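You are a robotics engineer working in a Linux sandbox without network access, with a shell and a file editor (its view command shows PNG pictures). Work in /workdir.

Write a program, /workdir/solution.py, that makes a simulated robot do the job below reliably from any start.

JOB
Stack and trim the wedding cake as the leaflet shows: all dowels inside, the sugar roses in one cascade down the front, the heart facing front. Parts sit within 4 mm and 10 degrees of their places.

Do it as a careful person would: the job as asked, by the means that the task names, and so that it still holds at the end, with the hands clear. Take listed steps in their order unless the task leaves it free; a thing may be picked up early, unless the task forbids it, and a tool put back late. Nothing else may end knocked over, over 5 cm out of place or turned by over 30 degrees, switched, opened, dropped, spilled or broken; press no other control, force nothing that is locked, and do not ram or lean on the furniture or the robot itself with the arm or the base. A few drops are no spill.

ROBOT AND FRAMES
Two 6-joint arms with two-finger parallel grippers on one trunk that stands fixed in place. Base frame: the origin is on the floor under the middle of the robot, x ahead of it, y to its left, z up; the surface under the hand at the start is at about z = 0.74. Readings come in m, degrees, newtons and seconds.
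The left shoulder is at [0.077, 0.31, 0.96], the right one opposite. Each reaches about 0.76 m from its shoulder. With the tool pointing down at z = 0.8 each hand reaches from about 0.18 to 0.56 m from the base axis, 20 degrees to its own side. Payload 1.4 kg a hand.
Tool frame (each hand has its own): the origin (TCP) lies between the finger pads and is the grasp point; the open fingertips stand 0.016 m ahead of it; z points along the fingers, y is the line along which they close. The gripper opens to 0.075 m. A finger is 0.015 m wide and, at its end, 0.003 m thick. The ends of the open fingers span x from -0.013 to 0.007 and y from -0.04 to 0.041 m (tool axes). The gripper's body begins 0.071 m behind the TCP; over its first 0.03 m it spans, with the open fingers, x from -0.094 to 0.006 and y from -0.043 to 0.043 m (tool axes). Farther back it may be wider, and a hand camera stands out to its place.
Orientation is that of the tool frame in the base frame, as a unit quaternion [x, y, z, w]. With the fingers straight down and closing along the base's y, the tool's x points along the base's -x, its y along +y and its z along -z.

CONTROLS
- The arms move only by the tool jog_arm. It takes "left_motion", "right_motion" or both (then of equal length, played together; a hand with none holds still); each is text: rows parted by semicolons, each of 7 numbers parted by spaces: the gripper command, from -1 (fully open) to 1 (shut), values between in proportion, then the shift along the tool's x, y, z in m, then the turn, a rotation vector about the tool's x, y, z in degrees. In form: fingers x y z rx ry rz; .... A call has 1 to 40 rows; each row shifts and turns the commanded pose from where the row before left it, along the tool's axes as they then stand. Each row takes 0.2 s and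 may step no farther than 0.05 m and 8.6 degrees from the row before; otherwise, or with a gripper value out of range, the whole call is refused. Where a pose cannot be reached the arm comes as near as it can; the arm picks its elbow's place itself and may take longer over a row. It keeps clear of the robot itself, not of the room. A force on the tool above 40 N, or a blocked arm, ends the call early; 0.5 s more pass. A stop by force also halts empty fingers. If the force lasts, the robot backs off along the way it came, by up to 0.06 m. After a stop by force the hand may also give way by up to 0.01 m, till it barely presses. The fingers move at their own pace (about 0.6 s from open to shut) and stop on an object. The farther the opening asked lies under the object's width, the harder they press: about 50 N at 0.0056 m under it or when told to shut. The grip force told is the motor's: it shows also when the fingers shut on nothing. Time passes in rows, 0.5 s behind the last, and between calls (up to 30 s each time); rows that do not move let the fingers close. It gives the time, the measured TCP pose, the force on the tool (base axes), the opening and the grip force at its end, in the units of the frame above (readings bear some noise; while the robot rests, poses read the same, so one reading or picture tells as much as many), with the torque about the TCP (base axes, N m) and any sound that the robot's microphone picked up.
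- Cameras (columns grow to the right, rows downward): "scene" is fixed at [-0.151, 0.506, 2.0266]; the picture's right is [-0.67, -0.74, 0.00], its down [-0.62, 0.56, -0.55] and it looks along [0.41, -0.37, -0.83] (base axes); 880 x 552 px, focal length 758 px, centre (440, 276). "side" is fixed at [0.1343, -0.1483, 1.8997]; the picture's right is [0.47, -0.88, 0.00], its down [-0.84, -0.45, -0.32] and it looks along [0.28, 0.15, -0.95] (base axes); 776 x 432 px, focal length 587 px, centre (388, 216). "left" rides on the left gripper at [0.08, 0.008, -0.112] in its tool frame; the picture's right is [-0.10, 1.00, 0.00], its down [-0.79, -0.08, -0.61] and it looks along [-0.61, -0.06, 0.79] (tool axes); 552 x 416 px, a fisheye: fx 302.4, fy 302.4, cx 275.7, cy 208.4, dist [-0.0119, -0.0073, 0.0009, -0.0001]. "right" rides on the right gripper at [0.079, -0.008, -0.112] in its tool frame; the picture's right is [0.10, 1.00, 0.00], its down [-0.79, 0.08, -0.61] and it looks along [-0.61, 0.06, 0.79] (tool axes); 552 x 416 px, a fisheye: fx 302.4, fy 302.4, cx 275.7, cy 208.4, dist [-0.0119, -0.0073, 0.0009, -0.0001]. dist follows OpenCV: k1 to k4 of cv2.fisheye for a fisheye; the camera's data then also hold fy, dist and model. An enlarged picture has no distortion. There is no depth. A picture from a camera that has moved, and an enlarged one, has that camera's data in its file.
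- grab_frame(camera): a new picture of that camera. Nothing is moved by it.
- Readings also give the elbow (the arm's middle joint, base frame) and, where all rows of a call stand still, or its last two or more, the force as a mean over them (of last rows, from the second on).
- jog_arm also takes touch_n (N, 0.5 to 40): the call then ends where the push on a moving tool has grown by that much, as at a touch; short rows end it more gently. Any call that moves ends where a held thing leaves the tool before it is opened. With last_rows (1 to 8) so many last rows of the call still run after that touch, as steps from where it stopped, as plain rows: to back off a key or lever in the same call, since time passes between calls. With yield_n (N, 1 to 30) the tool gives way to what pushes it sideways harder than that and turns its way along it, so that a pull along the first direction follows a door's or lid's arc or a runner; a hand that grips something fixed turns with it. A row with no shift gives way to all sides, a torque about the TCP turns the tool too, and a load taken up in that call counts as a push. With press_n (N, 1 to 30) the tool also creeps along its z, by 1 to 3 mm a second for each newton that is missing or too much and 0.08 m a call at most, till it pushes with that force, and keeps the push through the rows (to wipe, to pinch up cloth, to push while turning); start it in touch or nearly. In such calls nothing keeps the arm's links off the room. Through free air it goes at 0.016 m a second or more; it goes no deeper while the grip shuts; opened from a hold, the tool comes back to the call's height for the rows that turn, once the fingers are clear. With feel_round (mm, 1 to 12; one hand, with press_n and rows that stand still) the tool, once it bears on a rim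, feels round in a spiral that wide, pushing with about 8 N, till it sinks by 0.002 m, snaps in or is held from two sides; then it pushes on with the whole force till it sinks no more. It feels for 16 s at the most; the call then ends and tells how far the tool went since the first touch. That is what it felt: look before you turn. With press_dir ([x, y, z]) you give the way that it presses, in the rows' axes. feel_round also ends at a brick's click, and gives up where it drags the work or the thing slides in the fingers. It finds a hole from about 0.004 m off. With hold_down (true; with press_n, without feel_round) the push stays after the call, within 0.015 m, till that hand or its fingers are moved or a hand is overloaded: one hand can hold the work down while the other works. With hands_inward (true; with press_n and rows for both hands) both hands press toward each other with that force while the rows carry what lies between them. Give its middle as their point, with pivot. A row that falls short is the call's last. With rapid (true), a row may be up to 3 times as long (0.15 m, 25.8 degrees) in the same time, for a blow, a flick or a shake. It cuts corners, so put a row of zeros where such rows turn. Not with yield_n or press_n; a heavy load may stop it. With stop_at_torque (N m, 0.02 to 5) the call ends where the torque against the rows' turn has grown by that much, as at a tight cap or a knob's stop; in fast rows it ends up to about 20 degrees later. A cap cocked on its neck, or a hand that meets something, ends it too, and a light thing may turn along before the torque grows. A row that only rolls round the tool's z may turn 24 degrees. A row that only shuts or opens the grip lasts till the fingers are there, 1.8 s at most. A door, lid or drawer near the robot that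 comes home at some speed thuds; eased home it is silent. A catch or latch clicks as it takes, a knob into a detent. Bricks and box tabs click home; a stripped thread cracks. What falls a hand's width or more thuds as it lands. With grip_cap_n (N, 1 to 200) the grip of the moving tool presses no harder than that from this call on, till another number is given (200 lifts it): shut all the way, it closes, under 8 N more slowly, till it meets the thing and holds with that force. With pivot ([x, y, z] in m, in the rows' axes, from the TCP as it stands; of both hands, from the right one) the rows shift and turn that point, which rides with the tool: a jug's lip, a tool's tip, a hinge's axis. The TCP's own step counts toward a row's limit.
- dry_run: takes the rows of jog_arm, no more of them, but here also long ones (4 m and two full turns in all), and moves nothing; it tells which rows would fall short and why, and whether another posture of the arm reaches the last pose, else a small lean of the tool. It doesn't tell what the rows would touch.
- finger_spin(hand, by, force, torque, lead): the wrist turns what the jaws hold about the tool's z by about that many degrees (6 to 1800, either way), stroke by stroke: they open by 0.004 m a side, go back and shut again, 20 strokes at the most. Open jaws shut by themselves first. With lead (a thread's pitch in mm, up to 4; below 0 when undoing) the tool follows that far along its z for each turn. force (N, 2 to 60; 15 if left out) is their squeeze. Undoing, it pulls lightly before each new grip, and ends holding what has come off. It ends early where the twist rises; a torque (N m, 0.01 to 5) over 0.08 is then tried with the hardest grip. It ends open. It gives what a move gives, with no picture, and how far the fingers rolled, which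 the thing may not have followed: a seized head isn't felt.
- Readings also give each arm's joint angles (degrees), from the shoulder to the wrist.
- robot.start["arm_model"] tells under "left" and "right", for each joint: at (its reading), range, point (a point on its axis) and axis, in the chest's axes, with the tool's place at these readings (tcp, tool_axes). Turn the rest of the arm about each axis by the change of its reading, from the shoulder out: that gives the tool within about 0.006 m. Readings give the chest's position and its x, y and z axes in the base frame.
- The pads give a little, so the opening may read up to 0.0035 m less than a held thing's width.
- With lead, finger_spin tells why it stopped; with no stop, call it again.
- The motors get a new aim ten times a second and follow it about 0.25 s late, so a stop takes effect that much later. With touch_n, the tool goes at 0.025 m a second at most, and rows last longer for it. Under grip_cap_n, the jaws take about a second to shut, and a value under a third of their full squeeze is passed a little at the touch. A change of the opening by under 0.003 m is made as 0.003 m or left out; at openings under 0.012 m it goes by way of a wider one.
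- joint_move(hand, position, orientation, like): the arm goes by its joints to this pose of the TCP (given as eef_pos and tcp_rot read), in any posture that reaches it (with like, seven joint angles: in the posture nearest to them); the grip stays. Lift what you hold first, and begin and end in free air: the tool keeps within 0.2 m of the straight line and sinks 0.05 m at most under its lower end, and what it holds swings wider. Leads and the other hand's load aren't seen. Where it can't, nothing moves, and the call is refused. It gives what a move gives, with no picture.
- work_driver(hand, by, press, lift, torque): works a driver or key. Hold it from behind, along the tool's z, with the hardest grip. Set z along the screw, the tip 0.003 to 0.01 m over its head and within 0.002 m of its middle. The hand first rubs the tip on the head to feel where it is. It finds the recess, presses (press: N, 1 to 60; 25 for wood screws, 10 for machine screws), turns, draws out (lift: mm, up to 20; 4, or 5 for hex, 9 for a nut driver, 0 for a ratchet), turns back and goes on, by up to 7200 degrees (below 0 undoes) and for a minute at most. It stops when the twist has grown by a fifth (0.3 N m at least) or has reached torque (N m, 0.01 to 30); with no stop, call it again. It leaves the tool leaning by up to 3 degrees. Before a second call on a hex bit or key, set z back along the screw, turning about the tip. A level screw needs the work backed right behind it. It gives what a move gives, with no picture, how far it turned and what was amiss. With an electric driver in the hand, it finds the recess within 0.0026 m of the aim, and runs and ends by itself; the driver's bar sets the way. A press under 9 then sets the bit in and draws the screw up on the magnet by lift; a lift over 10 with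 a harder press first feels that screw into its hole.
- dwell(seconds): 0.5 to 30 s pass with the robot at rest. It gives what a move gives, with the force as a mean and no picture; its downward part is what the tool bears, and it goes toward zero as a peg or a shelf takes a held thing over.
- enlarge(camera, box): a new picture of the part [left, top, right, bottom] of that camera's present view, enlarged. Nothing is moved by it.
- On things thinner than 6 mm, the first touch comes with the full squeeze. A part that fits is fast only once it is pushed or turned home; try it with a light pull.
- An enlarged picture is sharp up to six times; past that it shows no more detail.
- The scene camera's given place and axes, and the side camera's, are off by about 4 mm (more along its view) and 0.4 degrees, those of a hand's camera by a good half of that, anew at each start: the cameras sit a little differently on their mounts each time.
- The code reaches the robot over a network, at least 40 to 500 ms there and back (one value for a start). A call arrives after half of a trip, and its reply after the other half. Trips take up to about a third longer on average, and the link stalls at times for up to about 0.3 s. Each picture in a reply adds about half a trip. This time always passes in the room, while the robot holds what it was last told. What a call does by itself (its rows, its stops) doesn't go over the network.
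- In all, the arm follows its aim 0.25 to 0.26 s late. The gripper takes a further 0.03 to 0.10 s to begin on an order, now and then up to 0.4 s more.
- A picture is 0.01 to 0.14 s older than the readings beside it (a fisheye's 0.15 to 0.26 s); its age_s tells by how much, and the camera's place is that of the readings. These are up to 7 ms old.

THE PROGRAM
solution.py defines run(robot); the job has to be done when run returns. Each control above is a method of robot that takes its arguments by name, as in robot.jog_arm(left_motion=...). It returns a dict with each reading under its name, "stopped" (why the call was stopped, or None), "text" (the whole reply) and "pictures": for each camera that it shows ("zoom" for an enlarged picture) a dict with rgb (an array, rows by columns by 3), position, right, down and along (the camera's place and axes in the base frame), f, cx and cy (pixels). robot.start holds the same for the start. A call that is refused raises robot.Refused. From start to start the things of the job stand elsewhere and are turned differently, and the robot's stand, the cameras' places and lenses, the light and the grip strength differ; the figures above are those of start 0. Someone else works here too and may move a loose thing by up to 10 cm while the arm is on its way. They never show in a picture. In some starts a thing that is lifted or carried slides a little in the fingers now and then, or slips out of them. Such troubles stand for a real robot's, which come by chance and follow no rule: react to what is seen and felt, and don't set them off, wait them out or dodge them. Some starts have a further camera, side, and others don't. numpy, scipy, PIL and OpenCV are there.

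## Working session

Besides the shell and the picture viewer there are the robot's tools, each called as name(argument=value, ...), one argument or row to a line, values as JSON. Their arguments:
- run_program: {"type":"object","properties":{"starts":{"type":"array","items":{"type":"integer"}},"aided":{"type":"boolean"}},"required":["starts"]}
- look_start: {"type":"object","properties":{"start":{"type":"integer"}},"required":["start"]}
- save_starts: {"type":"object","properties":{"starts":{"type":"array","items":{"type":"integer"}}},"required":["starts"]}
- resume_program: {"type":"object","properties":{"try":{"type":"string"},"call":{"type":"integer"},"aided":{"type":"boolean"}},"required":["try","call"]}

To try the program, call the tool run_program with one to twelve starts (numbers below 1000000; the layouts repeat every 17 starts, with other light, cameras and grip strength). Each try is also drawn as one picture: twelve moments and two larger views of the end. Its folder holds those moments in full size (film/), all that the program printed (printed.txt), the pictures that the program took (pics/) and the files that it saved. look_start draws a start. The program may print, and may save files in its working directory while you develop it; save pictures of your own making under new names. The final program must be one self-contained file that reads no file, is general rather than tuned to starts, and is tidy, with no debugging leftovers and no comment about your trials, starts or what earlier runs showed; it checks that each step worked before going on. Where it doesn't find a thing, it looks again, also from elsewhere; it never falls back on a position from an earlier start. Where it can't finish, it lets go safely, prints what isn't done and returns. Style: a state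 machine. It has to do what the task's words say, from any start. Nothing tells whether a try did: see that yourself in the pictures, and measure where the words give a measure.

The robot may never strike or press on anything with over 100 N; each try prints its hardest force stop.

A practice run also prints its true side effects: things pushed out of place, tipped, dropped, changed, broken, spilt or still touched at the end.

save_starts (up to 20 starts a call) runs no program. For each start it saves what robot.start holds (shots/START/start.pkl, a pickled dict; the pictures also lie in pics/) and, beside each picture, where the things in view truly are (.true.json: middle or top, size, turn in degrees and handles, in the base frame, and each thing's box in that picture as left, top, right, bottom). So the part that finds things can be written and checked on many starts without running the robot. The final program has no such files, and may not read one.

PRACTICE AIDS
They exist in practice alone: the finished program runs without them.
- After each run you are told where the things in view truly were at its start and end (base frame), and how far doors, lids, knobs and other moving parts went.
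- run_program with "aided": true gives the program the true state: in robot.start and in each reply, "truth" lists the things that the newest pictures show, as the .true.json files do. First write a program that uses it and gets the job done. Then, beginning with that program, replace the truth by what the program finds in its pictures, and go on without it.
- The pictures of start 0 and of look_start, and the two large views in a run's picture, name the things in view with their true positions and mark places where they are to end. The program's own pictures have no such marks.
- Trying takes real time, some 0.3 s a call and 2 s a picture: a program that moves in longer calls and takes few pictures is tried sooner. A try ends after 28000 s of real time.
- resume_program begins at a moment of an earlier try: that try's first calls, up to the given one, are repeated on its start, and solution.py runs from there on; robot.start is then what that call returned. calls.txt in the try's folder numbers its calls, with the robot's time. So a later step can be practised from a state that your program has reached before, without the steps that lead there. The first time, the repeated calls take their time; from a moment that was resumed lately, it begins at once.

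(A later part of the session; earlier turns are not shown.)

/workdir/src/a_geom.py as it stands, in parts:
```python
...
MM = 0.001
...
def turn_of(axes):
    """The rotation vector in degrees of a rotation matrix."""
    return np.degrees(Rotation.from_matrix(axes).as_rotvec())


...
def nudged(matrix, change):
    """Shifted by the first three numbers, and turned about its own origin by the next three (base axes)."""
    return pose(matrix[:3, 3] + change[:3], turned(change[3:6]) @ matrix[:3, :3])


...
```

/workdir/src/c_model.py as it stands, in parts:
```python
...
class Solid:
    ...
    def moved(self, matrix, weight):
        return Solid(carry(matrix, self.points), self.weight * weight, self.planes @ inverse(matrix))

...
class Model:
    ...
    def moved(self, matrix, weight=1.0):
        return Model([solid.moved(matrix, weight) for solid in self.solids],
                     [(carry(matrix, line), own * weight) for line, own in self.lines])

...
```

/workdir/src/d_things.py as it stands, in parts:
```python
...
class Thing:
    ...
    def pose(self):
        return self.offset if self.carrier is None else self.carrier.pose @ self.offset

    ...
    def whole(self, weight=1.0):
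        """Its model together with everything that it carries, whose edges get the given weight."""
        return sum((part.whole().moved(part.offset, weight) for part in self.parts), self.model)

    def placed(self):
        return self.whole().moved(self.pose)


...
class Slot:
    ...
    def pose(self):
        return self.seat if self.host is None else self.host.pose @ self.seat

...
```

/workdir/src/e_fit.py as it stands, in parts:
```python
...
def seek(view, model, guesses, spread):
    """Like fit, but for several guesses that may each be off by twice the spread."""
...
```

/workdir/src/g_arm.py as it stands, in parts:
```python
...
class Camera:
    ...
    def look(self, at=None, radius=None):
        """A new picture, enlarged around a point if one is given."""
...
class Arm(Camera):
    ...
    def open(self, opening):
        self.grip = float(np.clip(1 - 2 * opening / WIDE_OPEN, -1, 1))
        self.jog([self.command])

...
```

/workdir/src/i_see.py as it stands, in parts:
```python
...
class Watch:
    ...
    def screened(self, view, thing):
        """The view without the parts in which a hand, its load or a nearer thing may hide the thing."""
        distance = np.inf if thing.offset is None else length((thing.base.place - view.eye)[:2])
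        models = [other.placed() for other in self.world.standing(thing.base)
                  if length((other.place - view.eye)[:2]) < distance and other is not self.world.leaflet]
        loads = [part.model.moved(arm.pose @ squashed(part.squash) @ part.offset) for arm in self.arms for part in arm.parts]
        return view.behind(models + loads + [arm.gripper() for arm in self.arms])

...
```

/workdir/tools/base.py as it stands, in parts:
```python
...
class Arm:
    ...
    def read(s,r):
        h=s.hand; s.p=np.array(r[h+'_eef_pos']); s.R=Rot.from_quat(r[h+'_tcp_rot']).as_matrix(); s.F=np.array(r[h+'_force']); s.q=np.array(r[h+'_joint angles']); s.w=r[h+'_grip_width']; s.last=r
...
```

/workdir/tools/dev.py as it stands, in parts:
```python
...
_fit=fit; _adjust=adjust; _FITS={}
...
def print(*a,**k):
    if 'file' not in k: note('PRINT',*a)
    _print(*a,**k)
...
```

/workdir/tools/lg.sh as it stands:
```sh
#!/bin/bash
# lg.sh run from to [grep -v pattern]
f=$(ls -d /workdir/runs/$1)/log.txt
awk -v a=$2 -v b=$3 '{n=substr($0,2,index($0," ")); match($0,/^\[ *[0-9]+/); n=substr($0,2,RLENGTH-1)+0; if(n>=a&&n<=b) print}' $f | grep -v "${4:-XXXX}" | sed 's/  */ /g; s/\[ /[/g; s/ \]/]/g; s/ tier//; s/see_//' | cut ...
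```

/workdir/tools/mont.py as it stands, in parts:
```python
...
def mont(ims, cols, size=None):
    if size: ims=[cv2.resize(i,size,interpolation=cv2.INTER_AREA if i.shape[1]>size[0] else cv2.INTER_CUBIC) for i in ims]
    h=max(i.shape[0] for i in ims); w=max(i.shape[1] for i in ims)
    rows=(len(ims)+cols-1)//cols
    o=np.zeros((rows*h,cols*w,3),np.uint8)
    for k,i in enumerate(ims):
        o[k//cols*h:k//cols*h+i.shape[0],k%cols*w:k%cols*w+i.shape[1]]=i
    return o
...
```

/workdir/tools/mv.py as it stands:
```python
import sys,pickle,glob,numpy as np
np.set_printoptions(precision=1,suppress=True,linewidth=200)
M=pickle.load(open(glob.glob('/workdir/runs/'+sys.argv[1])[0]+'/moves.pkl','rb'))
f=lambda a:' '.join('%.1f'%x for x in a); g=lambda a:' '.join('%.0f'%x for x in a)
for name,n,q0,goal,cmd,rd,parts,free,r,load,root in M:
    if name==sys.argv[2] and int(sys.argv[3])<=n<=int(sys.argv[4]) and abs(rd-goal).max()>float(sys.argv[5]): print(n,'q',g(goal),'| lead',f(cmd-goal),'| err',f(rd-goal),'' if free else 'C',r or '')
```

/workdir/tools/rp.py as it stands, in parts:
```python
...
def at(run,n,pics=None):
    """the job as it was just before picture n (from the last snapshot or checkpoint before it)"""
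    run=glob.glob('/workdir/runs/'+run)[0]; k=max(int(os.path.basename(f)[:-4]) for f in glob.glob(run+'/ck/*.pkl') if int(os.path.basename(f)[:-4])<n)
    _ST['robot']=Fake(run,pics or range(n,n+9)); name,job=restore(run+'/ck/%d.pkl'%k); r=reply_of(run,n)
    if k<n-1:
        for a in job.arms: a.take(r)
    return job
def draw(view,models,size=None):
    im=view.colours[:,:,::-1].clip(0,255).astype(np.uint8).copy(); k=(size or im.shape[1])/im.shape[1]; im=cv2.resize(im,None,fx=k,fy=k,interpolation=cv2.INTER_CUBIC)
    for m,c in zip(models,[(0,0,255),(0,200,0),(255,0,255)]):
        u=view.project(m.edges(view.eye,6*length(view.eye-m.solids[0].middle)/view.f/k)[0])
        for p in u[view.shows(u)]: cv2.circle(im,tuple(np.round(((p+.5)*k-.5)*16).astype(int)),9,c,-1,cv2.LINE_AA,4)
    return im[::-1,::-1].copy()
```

```bash
cd /workdir; cat > /tmp/t2.py <<'E'
exec(open('/workdir/tools/rp.py').read())
import time
ims=[]
for run,n,ai in (('036_start108',380,0),):
    job=at(run,n); arm=job.arms[ai]; W=job.world; thing=W.large
    view=arm.look(); sv=job.watch.screened(view,thing)
    model=thing.whole()
    spread=(0.015,)*3+(3,)*3
    t0=time.time(); T,q=seek(sv,model,[thing.pose],spread); print(time.time()-t0,q,(T[:3,3]-thing.place)*1000,turn_of(T[:3,:3]@thing.pose[:3,:3].T))
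    res=[]; t0=time.time()
    for dz in np.arange(-30,31,6):
      for dy in (-20,-10,0,10,20):
        for rx in (-3,0,3):
            T2,q=_fit(sv,model,nudged(thing.pose,np.array([dy*MM,0,dz*MM,0,0,rx])),spread,0.006); res.append((q,T2,dz,dy,rx))
    print((time.time()-t0)/len(res))
    res.sort(key=lambda r:-r[0])
    for q,T2,*a in res[:8]: print('%.2f'%q,a,(T2[:3,3]-thing.place)*1000,turn_of(T2[:3,:3]@thing.pose[:3,:3].T))
    ims+=[draw(sv,[thing.placed(),model.moved(T)],900),draw(sv,[model.moved(res[0][1])],900)]
cv2.imwrite('/workdir/my/m1.png',mont(ims,2))
E
python /tmp/t2.py
```

```text
0.865485429763794 0.4350836699365262 [ 22.8  30.4 -24.6] [ 0.3 -1.4  1. ]
0.01615174611409505
0.50 [np.int64(-30), 10, -3] [ 14.7   8.3 -26.3] [ 0.6 -3.1 -0.2]
0.49 [np.int64(-30), 10, 0] [ 14.9   6.8 -26.7] [ 0.4 -3.2  0.9]
0.48 [np.int64(-30), 10, 3] [ 15.2   7.5 -26.8] [ 0.9 -3.3  3.8]
0.48 [np.int64(-24), 10, -3] [ 12.1  -5.2 -28.8] [-1.3 -2.2 -3.7]
0.42 [np.int64(-24), 10, 0] [ 12.   -6.5 -29.1] [-0.6 -2.1 -1.3]
0.39 [np.int64(-30), 20, -3] [ 20.5  12.8 -24.1] [ 0.1 -0.4 -0.6]
0.38 [np.int64(-30), 20, 0] [ 20.6  12.8 -24.1] [-0.  -0.4  0.4]
0.37 [np.int64(-24), 10, 3] [ 11.8  -8.2 -29.4] [ 0.3 -2.1  2.2]
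```

View /workdir/my/m1.png

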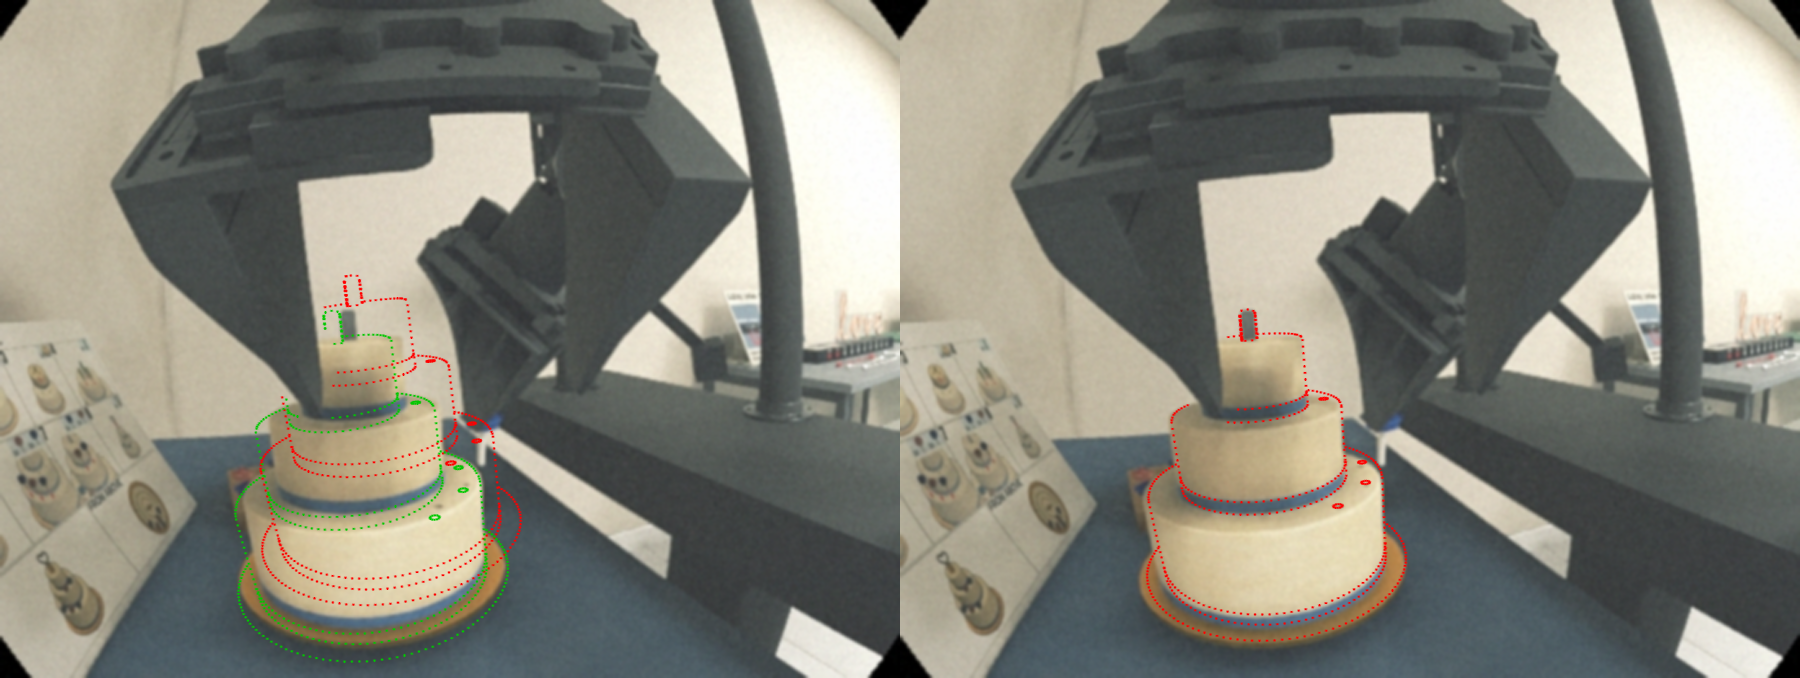

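```bash
cd /workdir; for r in 103 104 105 107 109; do python tools/sm.py "036_start$r" | cut -c1-170; done
```

```text
# 036_start103
17 lod L [-0.4 -0.3 -8.7] t0.2 y-0.3 n4 e1 q94/83/91/90 h0.54@0.8
50 lod L [0.2 0.2 -8.8] t0.4 y1.0 n4 e1 q88/92/92/61 seek2 h0.34@75.0
83 lod L [-0.6 0.4 -9.4] t0.6 y-1.9 n10 e1 q91/80/79/73 h0.62@0.9
136 lod L [-0.6 0.7 -8.6] t0.4 y-0.1 n4 e1 q96/91/86/92 h0.62@0.8
169 met L [-0.4 0.5 -2. ] t1.0 y1.7 n5 e1 q92/91/67/64 seek1 h0.93@0.0
216 shd L [-0.1 -0.2 -7.4] t1.2 y0.6 n6 e1 q95/91/66/50 seek6 h0.62@0.8
255 shd L [-0.1 -0.5 -9.9] t1.1 y-0.3 n6 e1 q84/89/78/60 seek1 h0.14@7.3
296 shd L [0.5 0.4 -6. ] t0.4 y-0.5 n4 e1 q93/82/51/54 seek3 h0.69@0.9
329 smt R [0.4 -0.5 -1.9] t2.4 y4.0 n4 e1 q70/92/82/79 h0.88@-0.0
376 blr L [0.3 0.2 -6.8] t0.2 y-0.4 n7 e1 q91/68/44/48 seek6 h0.38@-0.0
421 pir L [-1. -0.1 -8.5] t0.9 y0.6 n6 e1 q93/83/66/57 seek5 h0.27@0.2 h0.47@-0.2
463 blr L [-0.3 0.9 -8.5] t0.3 y-0.1 n4 e1 q87/76/71/65 seek2 h0.55@0.0
496 pir R [0.3 0. -8.2] t0.3 y-0.2 n6 e1 q72/82/59/36 <516 In step 'carry': the pink rose is not seen over the cake.> seek3 h0.52@0.1
546 blr R [-0.5 0.2 -6.6] t0.8 y-0.9 n5 e1 q75/81/78/71 h0.61@-0.2
582 heF* R  n0 e0 q99/99/99/99 
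598 heT R [-0.5 -0.2 -3.8] t0.7 y0.6 n5 e1 q84/74/78/76 h0.74@0.1 <635 The cake is finished.>
# 036_start104
16 lod L [-0.1 -0.3 -4.6] t0.3 y-2.1 n7 e1 q94/96/86/85 h0.54@0.9
58 lod L [-0.6 -0.3 -10.4] t0.5 y-0.2 n8 e1 q97/91/80/87 h0.35@2.9
103 lod L [0.6 0.6 -7.8] t1.0 y1.2 n8 e1 q93/88/93/80 h0.22@2.9
148 lod L [0.7 0.5 -4.3] t1.1 y0.8 n10 e2 q94/94/84/82 h0.54@0.9
199 met R [0.5 0.3 -1.7] t1.7 y1.6 n4 e1 q95/95/68/75 h0.95@-0.0
246 shd L [-0.1 0. -7.3] t0.3 y0.7 n6 e1 q89/90/63/72 h0.62@1.0
286 shd R [0.8 -0.9 -5.4] t1.6 y-0.6 n6 e1 q62/88/39/76 seek1 h0.36@4.6
326 shd L [0.1 -1. -4.7] t1.5 y0.4 n7 e1 q82/73/52/83 h0.17@2.8
369 smt R [-0.4 0. -1.2] t0.3 y-1.7 n8 e1 q41/93/89/90 seek1 h0.95@0.0
430 blr R [-0.7 -0.3 -7.7] t0.4 y0.4 n6 e1 q76/74/71/69 seek1 h0.53@-0.0
469 pir R [-0.3 -1. -7.4] t1.2 y0.5 n9 e2 q62/67/71/82 h0.49@-0.6
517 blr R [-0.6 -1.2 -9.7] t0.3 y0.4 n6 e1 q55/78/76/85 h0.44@-0.0
556 pir R [-0.3 -1. -6.7] t1.2 y0.8 n5 e1 q59/83/78/81 h0.51@0.6
592 blr R [-0.7 -0.2 -7.8] t0.4 y-0.6 n4 e1 q46/77/73/57 seek1 h0.41@-0.2
625 heT R [-0.2 -0.4 -9.8] t0.9 y0.6 n4 e1 q76/75/81/82 h0.77@0.0 <659 The cake is finished.>
# 036_start105
17 lod L [-0.2 0.5 -7.1] t0.7 y0.6 n19 e1 q91/95/86/84 <75 In step 'align': the long dowel does not come to rest over its place.> h0.30@2.9
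102 lod L [-0.8 0.6 -10. ] t0.2 y1.1 n4 e1 q96/94/88/72 h0.35@2.8
135 lod L [-0.1 -0.4 -7.4] t0.8 y0.8 n6 e1 q93/93/87/79 h0.15@13.3
178 lod L [-0.4 0.2 -7.2] t0.2 y-1.1 n9 e1 q94/97/80/87 h0.54@0.9
226 met* L  n0 e0 q99/99/99/99 
251 met R [0.1 0. -1.9] t0.6 y1.8 n4 e1 q92/93/63/71 h0.98@-0.1
298 shd L [-0.3 0. -7.3] t0.5 y0.4 n5 e1 q94/95/62/46 seek4 h0.23@15.2
335 shd R [0.2 0.3 -6.4] t0.0 y-0.1 n6 e1 q88/96/60/74 h0.62@0.9
375 shd L [-0.4 0.1 -9.7] t1.0 y-0.3 n5 e1 q93/66/71/85 h0.26@2.9
412 smt R [0.2 -0.1 -1.8] t2.2 y4.4 n7 e1 q65/94/78/84 h0.95@-0.0
464 blr R [-0.4 -0.8 -7.3] t0.3 y0.6 n7 e1 q78/80/71/82 h0.38@-0.7
506 pir R [0.1 0.6 -7.9] t1.2 y-0.7 n6 e1 q75/85/69/63 seek1 h0.44@-0.8
545 blr R [-1.2 -0.5 -9.6] t0.4 y-0.7 n12 e1 q76/92/66/70 h0.43@-0.2
604 pir R [0.3 -1. -7.6] t1.1 y0.2 n7 e1 q81/91/70/76 h0.47@-0.5
648 blr R [-0.9 0.2 -6.4] t0.5 y-1.1 n5 e1 q70/73/57/51 seek1 h0.37@-0.2
690 heT R [0.3 -0.3 -7.6] t0.6 y0.7 n4 e1 q80/82/80/72 h0.78@0.0 <724 The cake is finished.>
# 036_start107
15 lod L [0.2 -0.6 -5.3] t1.0 y1.2 n6 e1 q95/97/90/93 h0.62@0.9
56 lod L [0.2 0.1 -5. ] t0.9 y-0.8 n4 e1 q96/98/92/81 h0.30@2.9
89 lod L [0.7 -0.7 -7.2] t0.8 y-0.1 n5 e1 q94/94/89/75 h0.62@0.9
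125 lod L [-0.3 -0.3 -8. ] t0.2 y-1.3 n7 e1 q95/98/81/89 h0.54@0.9
167 met L  n0 e0 q99/99/99/99 
169 met L [-0.3 -0.3 -1.6] t1.0 y-0.4 n5 e1 q85/90/93/90 h0.97@-0.1
216 shd L [-0.5 0.9 -8.9] t0.6 y0.7 n6 e1 q94/98/59/61 seek1 h0.17@15.4
255 shd R [-0.1 0. -7.7] t0.3 y0.3 n4 e1 q94/96/54/75 h0.26@12.0
289 shd L [0.6 0.6 -5.3] t0.8 y0.2 n5 e1 q94/95/71/78 h0.62@0.9
326 smt R [0.4 -0.1 -1.5] t0.5 y-1.0 n4 e1 q84/93/69/78 h0.95@0.1
371 blr R [0.4 -0.6 -8.4] t0.3 y-0.3 n4 e1 q88/93/80/83 h0.52@-0.3
404 pir R [-0.4 -0.5 -8.7] t0.8 y-0.8 n4 e1 q92/92/78/84 h0.47@0.3
437 blr R [0.3 -0.6 -7.6] t0.6 y-0.7 n4 e1 q91/93/75/75 h0.52@-0.2
470 pir R [-0.4 -0.4 -8.9] t1.9 y0.3 n6 e1 q77/83/70/79 h0.44@-1.1
509 blr R [0.5 -0.1 -7.8] t0.6 y0.6 n4 e1 q80/91/58/75 h0.49@0.2
542 heT R  n0 e0 q99/99/99/99 <547 In step 'approach': the heart is not where it was.>
556 heT R [0.4 -0.1 -9.8] t1.4 y-0.4 n4 e1 q86/81/81/79 seek1 <575 In step 'carry': the heart is not seen over the cake.> h0.76@0.1 <600 The cake is finished.>
# 036_start109
11 lod L [-0.4 -0. -7.6] t0.6 y0.1 n6 e1 q95/92/91/95 h0.23@2.7
50 lod L [-0.8 -0.5 -9.1] t1.1 y-1.3 n7 e1 q93/94/90/74 h0.24@75.0
92 lod L [-0.1 -0.6 -6.5] t0.3 y1.3 n5 e1 q95/89/89/81 h0.32@42.9
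128 lod L [-0.7 -0.5 -8.3] t1.0 y0.1 n13 e2 q94/94/89/74 h0.62@0.8
188 met* L  n0 e0 q99/99/99/99 
190 met L  n0 e0 q99/99/99/99 
192 met* L  n0 e0 q99/99/99/99 
217 met L [0.3 -0.4 -1.9] t1.2 y0.3 n5 e1 q92/92/62/82 h0.96@-0.1
262 shd L [-0.7 -0.2 -6.9] t0.1 y0.3 n4 e1 q96/94/62/66 seek2 h0.54@0.9
295 shd L [-0.1 0.1 -6.9] t0.4 y-0.4 n5 e1 q94/91/68/75 h0.38@3.2
333 shd L [1. 0.2 -6.7] t0.5 y0.3 n4 e1 q92/94/71/75 h0.54@0.9
366 smt R [0.1 0.1 -1.8] t0.5 y-1.2 n5 e1 q85/93/86/92 h0.94@0.0
412 blr L [-0.4 -0.8 -6.7] t1.7 y-0.6 n8 e1 q89/84/63/68 seek1 h0.46@-0.1
458 pir L [0.3 0.7 -8.8] t2.5 y-0.8 n4 e1 q90/82/65/56 seek1 h0.56@0.6
497 blr R [0.4 1.1 -7.1] t0.1 y-1.0 n6 e1 q89/91/77/82 h0.49@-0.4
537 pir R [0.5 0.5 -6.7] t1.1 y0.2 n5 e1 q83/90/80/70 h0.39@-1.0
573 blr R [0.8 -1. -6.2] t0.6 y1.3 n13 e2 q58/61/76/78 h0.35@0.2
633 heT R [0.3 0.1 -7.7] t1.4 y0.4 n4 e1 q80/81/77/73 h0.73@0.2 <669 The cake is finished.>
```

```bash
cd /workdir; W=150 tools/lg.sh 036_start105 17 76 "together\|register\|grasp miss" | head -60; python tools/mv.py 036_start105 left 30 75 0 | head -30
```

```text
[17 20] ===== choose
[17 20] plan long dowel True left 0.0 [-6.7 36.] -30
[17 20] ===== approach
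[18 26] go left 1 [506.5 263.7 869.] [-6.7 36.] err [-2.4 -0.4 -2.2] 0.7 w 75.0
[19 26] locate left dowel rack q 0.93 [-2.7 0.6 4.8] [-0.9 -2.4 3.4] at [508.6 187.7 768.] 16.7 corr [-2.1 0.7 -3.3] [-0.4 2.5 0.3]
[19 26] ===== grip
[21 30] go left 1 [511. 266.7 841.] [-3.3 36.] err [-1.8 -0.6 -4.1] 0.4 w 32.3
[23 32] go left 1 [511. 266.7 823.] [-3.3 36.] err [1. -0.7 0.6] 0.2 w 32.3
[25 34] go left 1 [511. 266.7 816.] [-3.3 36.] err [1.3 0.1 -0.7] 0.2 w 32.3
[27 37] close left w 10.6 22.6
[28 40] go left 1 [512.1 267.4 844.9] [-3.5 36.] err [1.1 -0. -0.5] 0.1 w 10.8 F [-0.8 0.4 -2.7]
[28 40] ===== carry
[29 45] go left 6 [429.8 -139.5 941.9] [-50.5 36.] err [1.2 -0.2 4.8] 0.5 w 10.8
[30 45] locate left large q 0.93 [-2.7 0.5 3.9] [-0.4 0.1 3.3] at [396.8 -106. 850.] -0.4 corr [-2.1 3.7 -8.3] [1.1 2.9 3.2]
[31 47] post [0.2 0.6 0.7 0.7] [40. 45.]
[33 50] go right 1 [294.9 -242.2 955.4] [40. 45.] err [0.5 -1.5 1.5] 0.6 w 75.0
[34 50] locate right large q 0.95 [-2.3 1.3 -1.9] [-2.2 -0.1 1.1] at [396.8 -106. 850.] -0.4 corr [-6.2 -3.6 2.7] [-0.4 -1.3 2.]
[36 50] miss [2.4 2.4 25.8] tilt 0.3 yaw -3.4
[37 54] go left 1 [429.9 -139.5 928.9] [-50.6 36.1] err [-0.6 0.6 -6.7] 0.4 w 10.8
[39 54] miss [-1.1 1.9 4.4] tilt 0.5 yaw 0.2
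[39 54] ===== align
[40 57] go left 1 [430.4 -140. 920.7] [-50.6 35.6] err [-1.4 2.9 -0.4] 0.2 w 10.8
[42 57] miss [-1.4 2.9 4.] tilt 0.7 yaw 0.8
[43 60] go left 1 [430.4 -140.2 920.9] [-50.4 35.4] err [-0.1 1. -0.3] 0.2 w 10.8
[45 60] miss [0.1 0.9 4.] tilt 0.4 yaw 1.3
[46 63] go left 1 [430.2 -139.9 920.9] [-50.4 35.6] err [0.9 -0.9 0.4] 0.2 w 10.8
[48 63] miss [1.4 -0.9 4.1] tilt 0.2 yaw 1.3
[49 66] go left 1 [430. -139.8 920.9] [-50.4 35.8] err [1.2 -2.4 1.3] 0.3 w 10.8
[51 66] miss [0.8 -2.5 4.4] tilt 0.1 yaw 1.3
[52 69] go left 1 [430. -139.6 920.9] [-50.4 36.] err [-1.7 0.9 -3.4] 0.5 w 10.8
[54 69] miss [-2.4 0.7 0.1] tilt 0.4 yaw 1.7
[55 72] go left 1 [430.4 -139.8 921.1] [-50.6 35.6] err [0.6 -0.7 0.2] 0.1 w 10.8
[57 72] miss [1. -1. 5.9] tilt 0.4 yaw 1.9
[58 75] go left 1 [430.3 -139.7 920.9] [-50.4 35.7] err [2. -0.1 -0.5] 0.4 w 10.8
[60 75] miss [1.7 -0.4 2.1] tilt 0.3 yaw 2.1
[61 78] go left 1 [430.2 -139.4 920.9] [-50.3 35.9] err [-0.7 1.3 -1.6] 0.7 w 10.8
[63 78] miss [-1.1 2.5 2.4] tilt 0.8 yaw 2.3
[64 81] go left 1 [429.9 -139.7 920.9] [-52.4 36.] err [-1.2 1.5 -0.5] 0.6 w 10.8
[66 81] miss [-0.6 2.2 3.6] tilt 0.5 yaw 0.7
[67 84] go left 1 [429.8 -140.2 920.9] [-52. 35.6] err [2.5 -2.1 4.8] 0.9 w 10.8
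[69 84] miss [3.7 -3.3 10.1] tilt 0.9 yaw 1.1
[70 87] go left 1 [428.8 -139.4 921.] [-52. 36.6] err [-0.7 0.4 -1.8] 0.6 w 10.8
[72 87] miss [-1.4 1.2 -0.3] tilt 0.4 yaw 1.4
[73 90] go left 1 [429.5 -140.1 922.2] [-52.1 35.9] err [0.8 -2.1 0.6] 0.6 w 10.8
[75 90] miss [1.9 -2.6 7.] tilt 1.0 yaw 1.2
[75 90] PRINT In step 'align': the long dowel does not come to rest over its place.
[75 90] ===== recover
[76 94] go left 1 [430.5 -141.9 936.9] [-52.1 36.6] err [-0.2 0. -3.4] 0.4 w 10.8 F [-4.7 5. -1.4]
[76 94] ===== carry
37 q -50 46 43 53 1 -3 | lead -0.3 -0.9 1.1 -1.3 0.4 -0.5 | err 0.1 0.1 1.1 -0.9 -0.2 -0.2  
40 q -50 47 43 52 1 -3 | lead -0.3 0.5 -0.0 0.2 0.5 -0.3 | err 0.0 -0.8 1.4 -0.4 0.1 0.1  
43 q -50 47 42 53 1 -3 | lead -0.3 1.0 -1.0 0.4 0.5 -0.3 | err 0.1 -0.6 1.2 -0.8 -0.0 0.1  
46 q -50 46 43 52 1 -3 | lead -0.4 1.4 -1.8 1.0 0.5 -0.4 | err -0.0 0.2 -0.4 0.0 0.1 -0.0  
49 q -50 46 44 52 1 -3 | lead -0.4 -1.0 0.3 -0.6 0.5 -0.3 | err -0.0 0.5 -1.0 0.2 -0.0 -0.2  
52 q -50 46 44 51 1 -3 | lead 0.4 -1.3 1.0 -0.8 -0.5 0.2 | err 0.0 -0.0 0.7 -0.2 -0.3 0.1  
55 q -50 46 43 52 1 -3 | lead 0.3 1.2 -1.5 1.0 -0.3 0.2 | err 0.0 0.2 -0.4 0.2 -0.1 -0.0  
58 q -50 46 43 52 1 -3 | lead 0.3 -1.3 0.5 -0.7 -0.1 0.2 | err 0.1 -0.0 0.3 -0.7 0.0 -0.1  
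61 q -50 46 44 51 1 -3 | lead -0.3 -1.3 0.3 0.9 0.5 -0.3 | err 0.0 0.3 -0.5 0.9 0.1 -0.2  
64 q -50 46 44 51 -0 -1 | lead -0.3 -1.5 0.7 -0.2 -0.2 0.2 | err -0.2 -0.2 0.3 0.2 0.7 -0.1  
67 q -50 46 43 52 1 -1 | lead -0.3 1.1 -1.2 0.3 0.5 -0.2 | err 0.0 -0.0 -0.7 -0.2 0.2 -0.0  
70 q -50 45 46 49 1 -1 | lead -0.4 -1.4 0.5 -0.3 0.4 -0.2 | err -0.1 0.5 -0.7 0.8 0.1 -0.0  
73 q -50 46 44 51 1 -1 | lead -0.3 0.9 -0.4 0.1 0.2 -0.2 | err -0.0 -0.0 0.2 -0.8 -0.1 0.1  
```

```bash
cd /workdir; W=150 tools/lg.sh 036_start107 542 580 "register\|grasp miss"; W=150 tools/lg.sh 036_start103 505 528 "register\|grasp miss"
```

```text
[542 595] go left 1 [270. 440. 1040.] [-25. 15.] err [4.2 2.5 -0.8] 1.7 w 75.0
[542 595] ===== choose
[542 595] plan heart True right 2.9 [57.4 48.] 180
[542 595] ===== approach
[543 597] go right 1 [382.8 -347.6 865.2] [57.4 48.] err [0.7 0.5 0.1] 0.6 w 37.6
[547 597] search right heart None q 0.06
[547 597] locate TROUBLE the heart is not where it was q 0.06 [-4. 0.5 -3.] [-0.2 -0.3 0.8]
[547 597] PRINT In step 'approach': the heart is not where it was.
[547 597] ===== recover
[549 604] go right 1 [383.8 -347.5 925.6] [57.6 47.6] err [-0.5 0.5 -0.2] 0.1 w 43.6
[549 604] ===== survey
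[550 607] go right 6 [270. -440. 1040.] [25. 15.] err [-0.3 -0.6 1.5] 0.4 w 43.6
[554 607] search scene heart None q 0.09
[556 607] search side heart (array([385.3, -344.5, 740.]), 147) q 0.32
[556 607] ===== choose
[556 607] plan heart True right 3.7 [57.4 44.] 180
[556 607] ===== approach
[557 618] go right 1 [383.1 -347.8 865.2] [57.4 44.] err [-0.3 0.2 -0.5] 0.4 w 43.6
[558 618] locate right heart q 0.38 [-2. 2.8 -4.] [1.1 1.8 1.4] at [380.8 -354.2 740.] 148.4 corr [0.9 -7. -4.8] [-3.2 3.5 2.5]
[558 618] ===== grip
[560 622] go right 6 [378.7 -357.6 794.] [58.4 44.] err [-0.5 0.3 -0.5] 0.2 w 43.6
[562 624] go right 1 [378.7 -357.6 776.] [58.4 44.] err [-1.1 -0.3 -0.] 0.4 w 43.6
[564 625] go right 1 [378.7 -357.6 769.] [58.4 44.] err [-0. 0.6 -0.1] 0.4 w 43.6
[566 628] close right w 21.8 11.6
[567 629] go right 1 [378.6 -357. 797.5] [58.3 44.9] err [-1. 0.7 -2.2] 0.5 w 21.8 F [-0.2 -0.4 -2.5]
[567 629] ===== carry
[568 634] go right 6 [449.6 -103.2 1044.5] [89.8 44.9] err [0.2 -0.5 2.] 0.5 w 21.8
[569 634] locate right large q 0.90 [-1.4 -9.8 3.2] [-0.2 0.3 1.] at [449.6 -99.6 850.] -0.1 corr [-0.1 -7.2 -7.7] [-2.6 1.5 2.6]
[570 635] post [1.7 1.7 2.1 2.2] [-20. 52.]
[572 639] go left 1 [294.2 -51. 1095.7] [-20. 52.] err [2.1 -4.8 4.5] 0.7 w 75.0
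[573 639] locate left large q 0.33 [4.4 -6.9 -4.3] [-2.5 0.1 -0.4] at [449.6 -99.6 850.] -0.1 corr [-5.4 -1.4 -7.9] [-3.3 0.1 -0.2]
[575 639] SEEK [8.5 2. 8.2 2.7] [8.9 1.6 7. 8.1]
[575 639] together TROUBLE the heart is not seen over the cake [8.9 1.6 7. 8.1]
[575 639] PRINT In step 'carry': the heart is not seen over the cake.
[575 639] ===== recover
[576 641] go right 1 [450. -100.6 1048.3] [88.7 44.8] err [-1. 0.3 -1.1] 0.3 w 21.8 F [-5.3 -0.8 -3.8]
[576 641] ===== carry
[577 645] go left 1 [270. 440. 1040.] [-25. 15.] err [2.7 1.7 -2.9] 0.8 w 75.0
[578 646] go right 1 [449.6 -103.2 1044.5] [89.8 44.9] err [-1.6 1.7 -0.] 0.2 w 21.8
[579 646] locate right large q 0.88 [0.4 -0.7 -0.3] [-0. -0. 0.4] at [449.6 -99.6 850.] -0.1 corr [-0.5 -6.4 -7.4] [-2.3 1.5 3.]
[580 647] post [1.8 1.9 2. 2.7] [-20. 52.]
[505 572] go right 1 [531.8 -151.5 797.] [17.8 44.] err [-0.1 -1.4 -0.4] 0.2 w 43.5
[507 574] close right w 29.2 9.0
[508 576] go right 1 [532.3 -152.4 826.9] [17.7 44.] err [-1.1 -0.2 -3.7] 0.6 w 28.9 F [1.4 0.5 -2.7]
[508 576] ===== carry
[509 581] go right 6 [323.5 78.3 1001.9] [10. 44.] err [-2.5 0.3 1.9] 0.9 w 28.9
[510 581] locate right large q 0.80 [-4.9 -7.1 4.4] [2.4 1.1 0.2] at [401. 99.7 850.] 0.1 corr [2.8 -5.9 -11.2] [1.9 1.3 0.]
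[511 582] post [1.3 1.4 2. 2.1] [-60. 52.]
[513 585] go left 1 [254.7 227.9 1015.6] [-60. 52.] err [1.3 -1.3 5.9] 1.7 w 75.1
[514 585] locate left large q 0.93 [-6.3 7. 7.7] [0.1 -0.7 -0.3] at [401. 99.7 850.] 0.1 corr [1.5 0.7 -1.4] [-0. -0.1 2.7]
[516 585] SEEK [8.6 9.1 6.2 2.9] [8.3 9.1 0.8 3.9]
[516 585] together TROUBLE the pink rose is not seen over the cake [8.6 9.1 6.2 2.9]
[516 585] PRINT In step 'carry': the pink rose is not seen over the cake.
[516 585] ===== recover
[517 587] go right 1 [323. 80.2 1003.9] [10.3 44.8] err [-0.3 -0.1 -1.8] 0.3 w 28.9 F [-1.4 -5.7 -1.5]
[517 587] ===== carry
[518 590] go left 1 [270. 440. 1040.] [-25. 15.] err [0.3 0.2 -1.7] 0.9 w 75.1
[519 591] go right 1 [323.5 78.3 1001.9] [10. 44.] err [1.1 0.4 -5.5] 0.9 w 28.9
[520 591] locate right large q 0.24 [-3.7 -2.2 3.] [-0.2 -1.1 -0.5] at [401. 99.7 850.] 0.1 corr [2.4 -5.4 -11.5] [2. 1.2 -0.]
[521 592] post [1.7 2.4 2.5 2.8] [-60. 52.]
[523 595] go left 1 [254.7 227.9 1015.6] [-60. 52.] err [2.7 -2.4 -0.4] 0.5 w 75.1
[524 595] locate left large q 0.88 [-6.1 5.5 -0.2] [-0. 0. -0.2] at [401. 99.7 850.] 0.1 corr [1.2 0.6 -1.2] [-0.2 -0. 2.6]
[526 595] SEEK [8.5 8.9 5.9 3.7] [8.3 8.9 0.2 3.7]
[526 595] together q [84 89 59 36] sq 1.000 off [-5.6 -2.4 44.9] lean 44.4 H [0.1 0.1 -0.1]
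[526 595] miss [-13.5 -13.3 39.2] tilt 0.6 yaw -0.2
[527 597] go right 1 [337.4 92.1 968.9] [9.9 44.4] err [1.1 -1.5 -0.9] 0.5 w 28.9
```

```bash
cd /workdir; python tools/ovm.py 3 600 036_start107:544,558,573,575 036_start103:515,516
```

```text
(no output)
```

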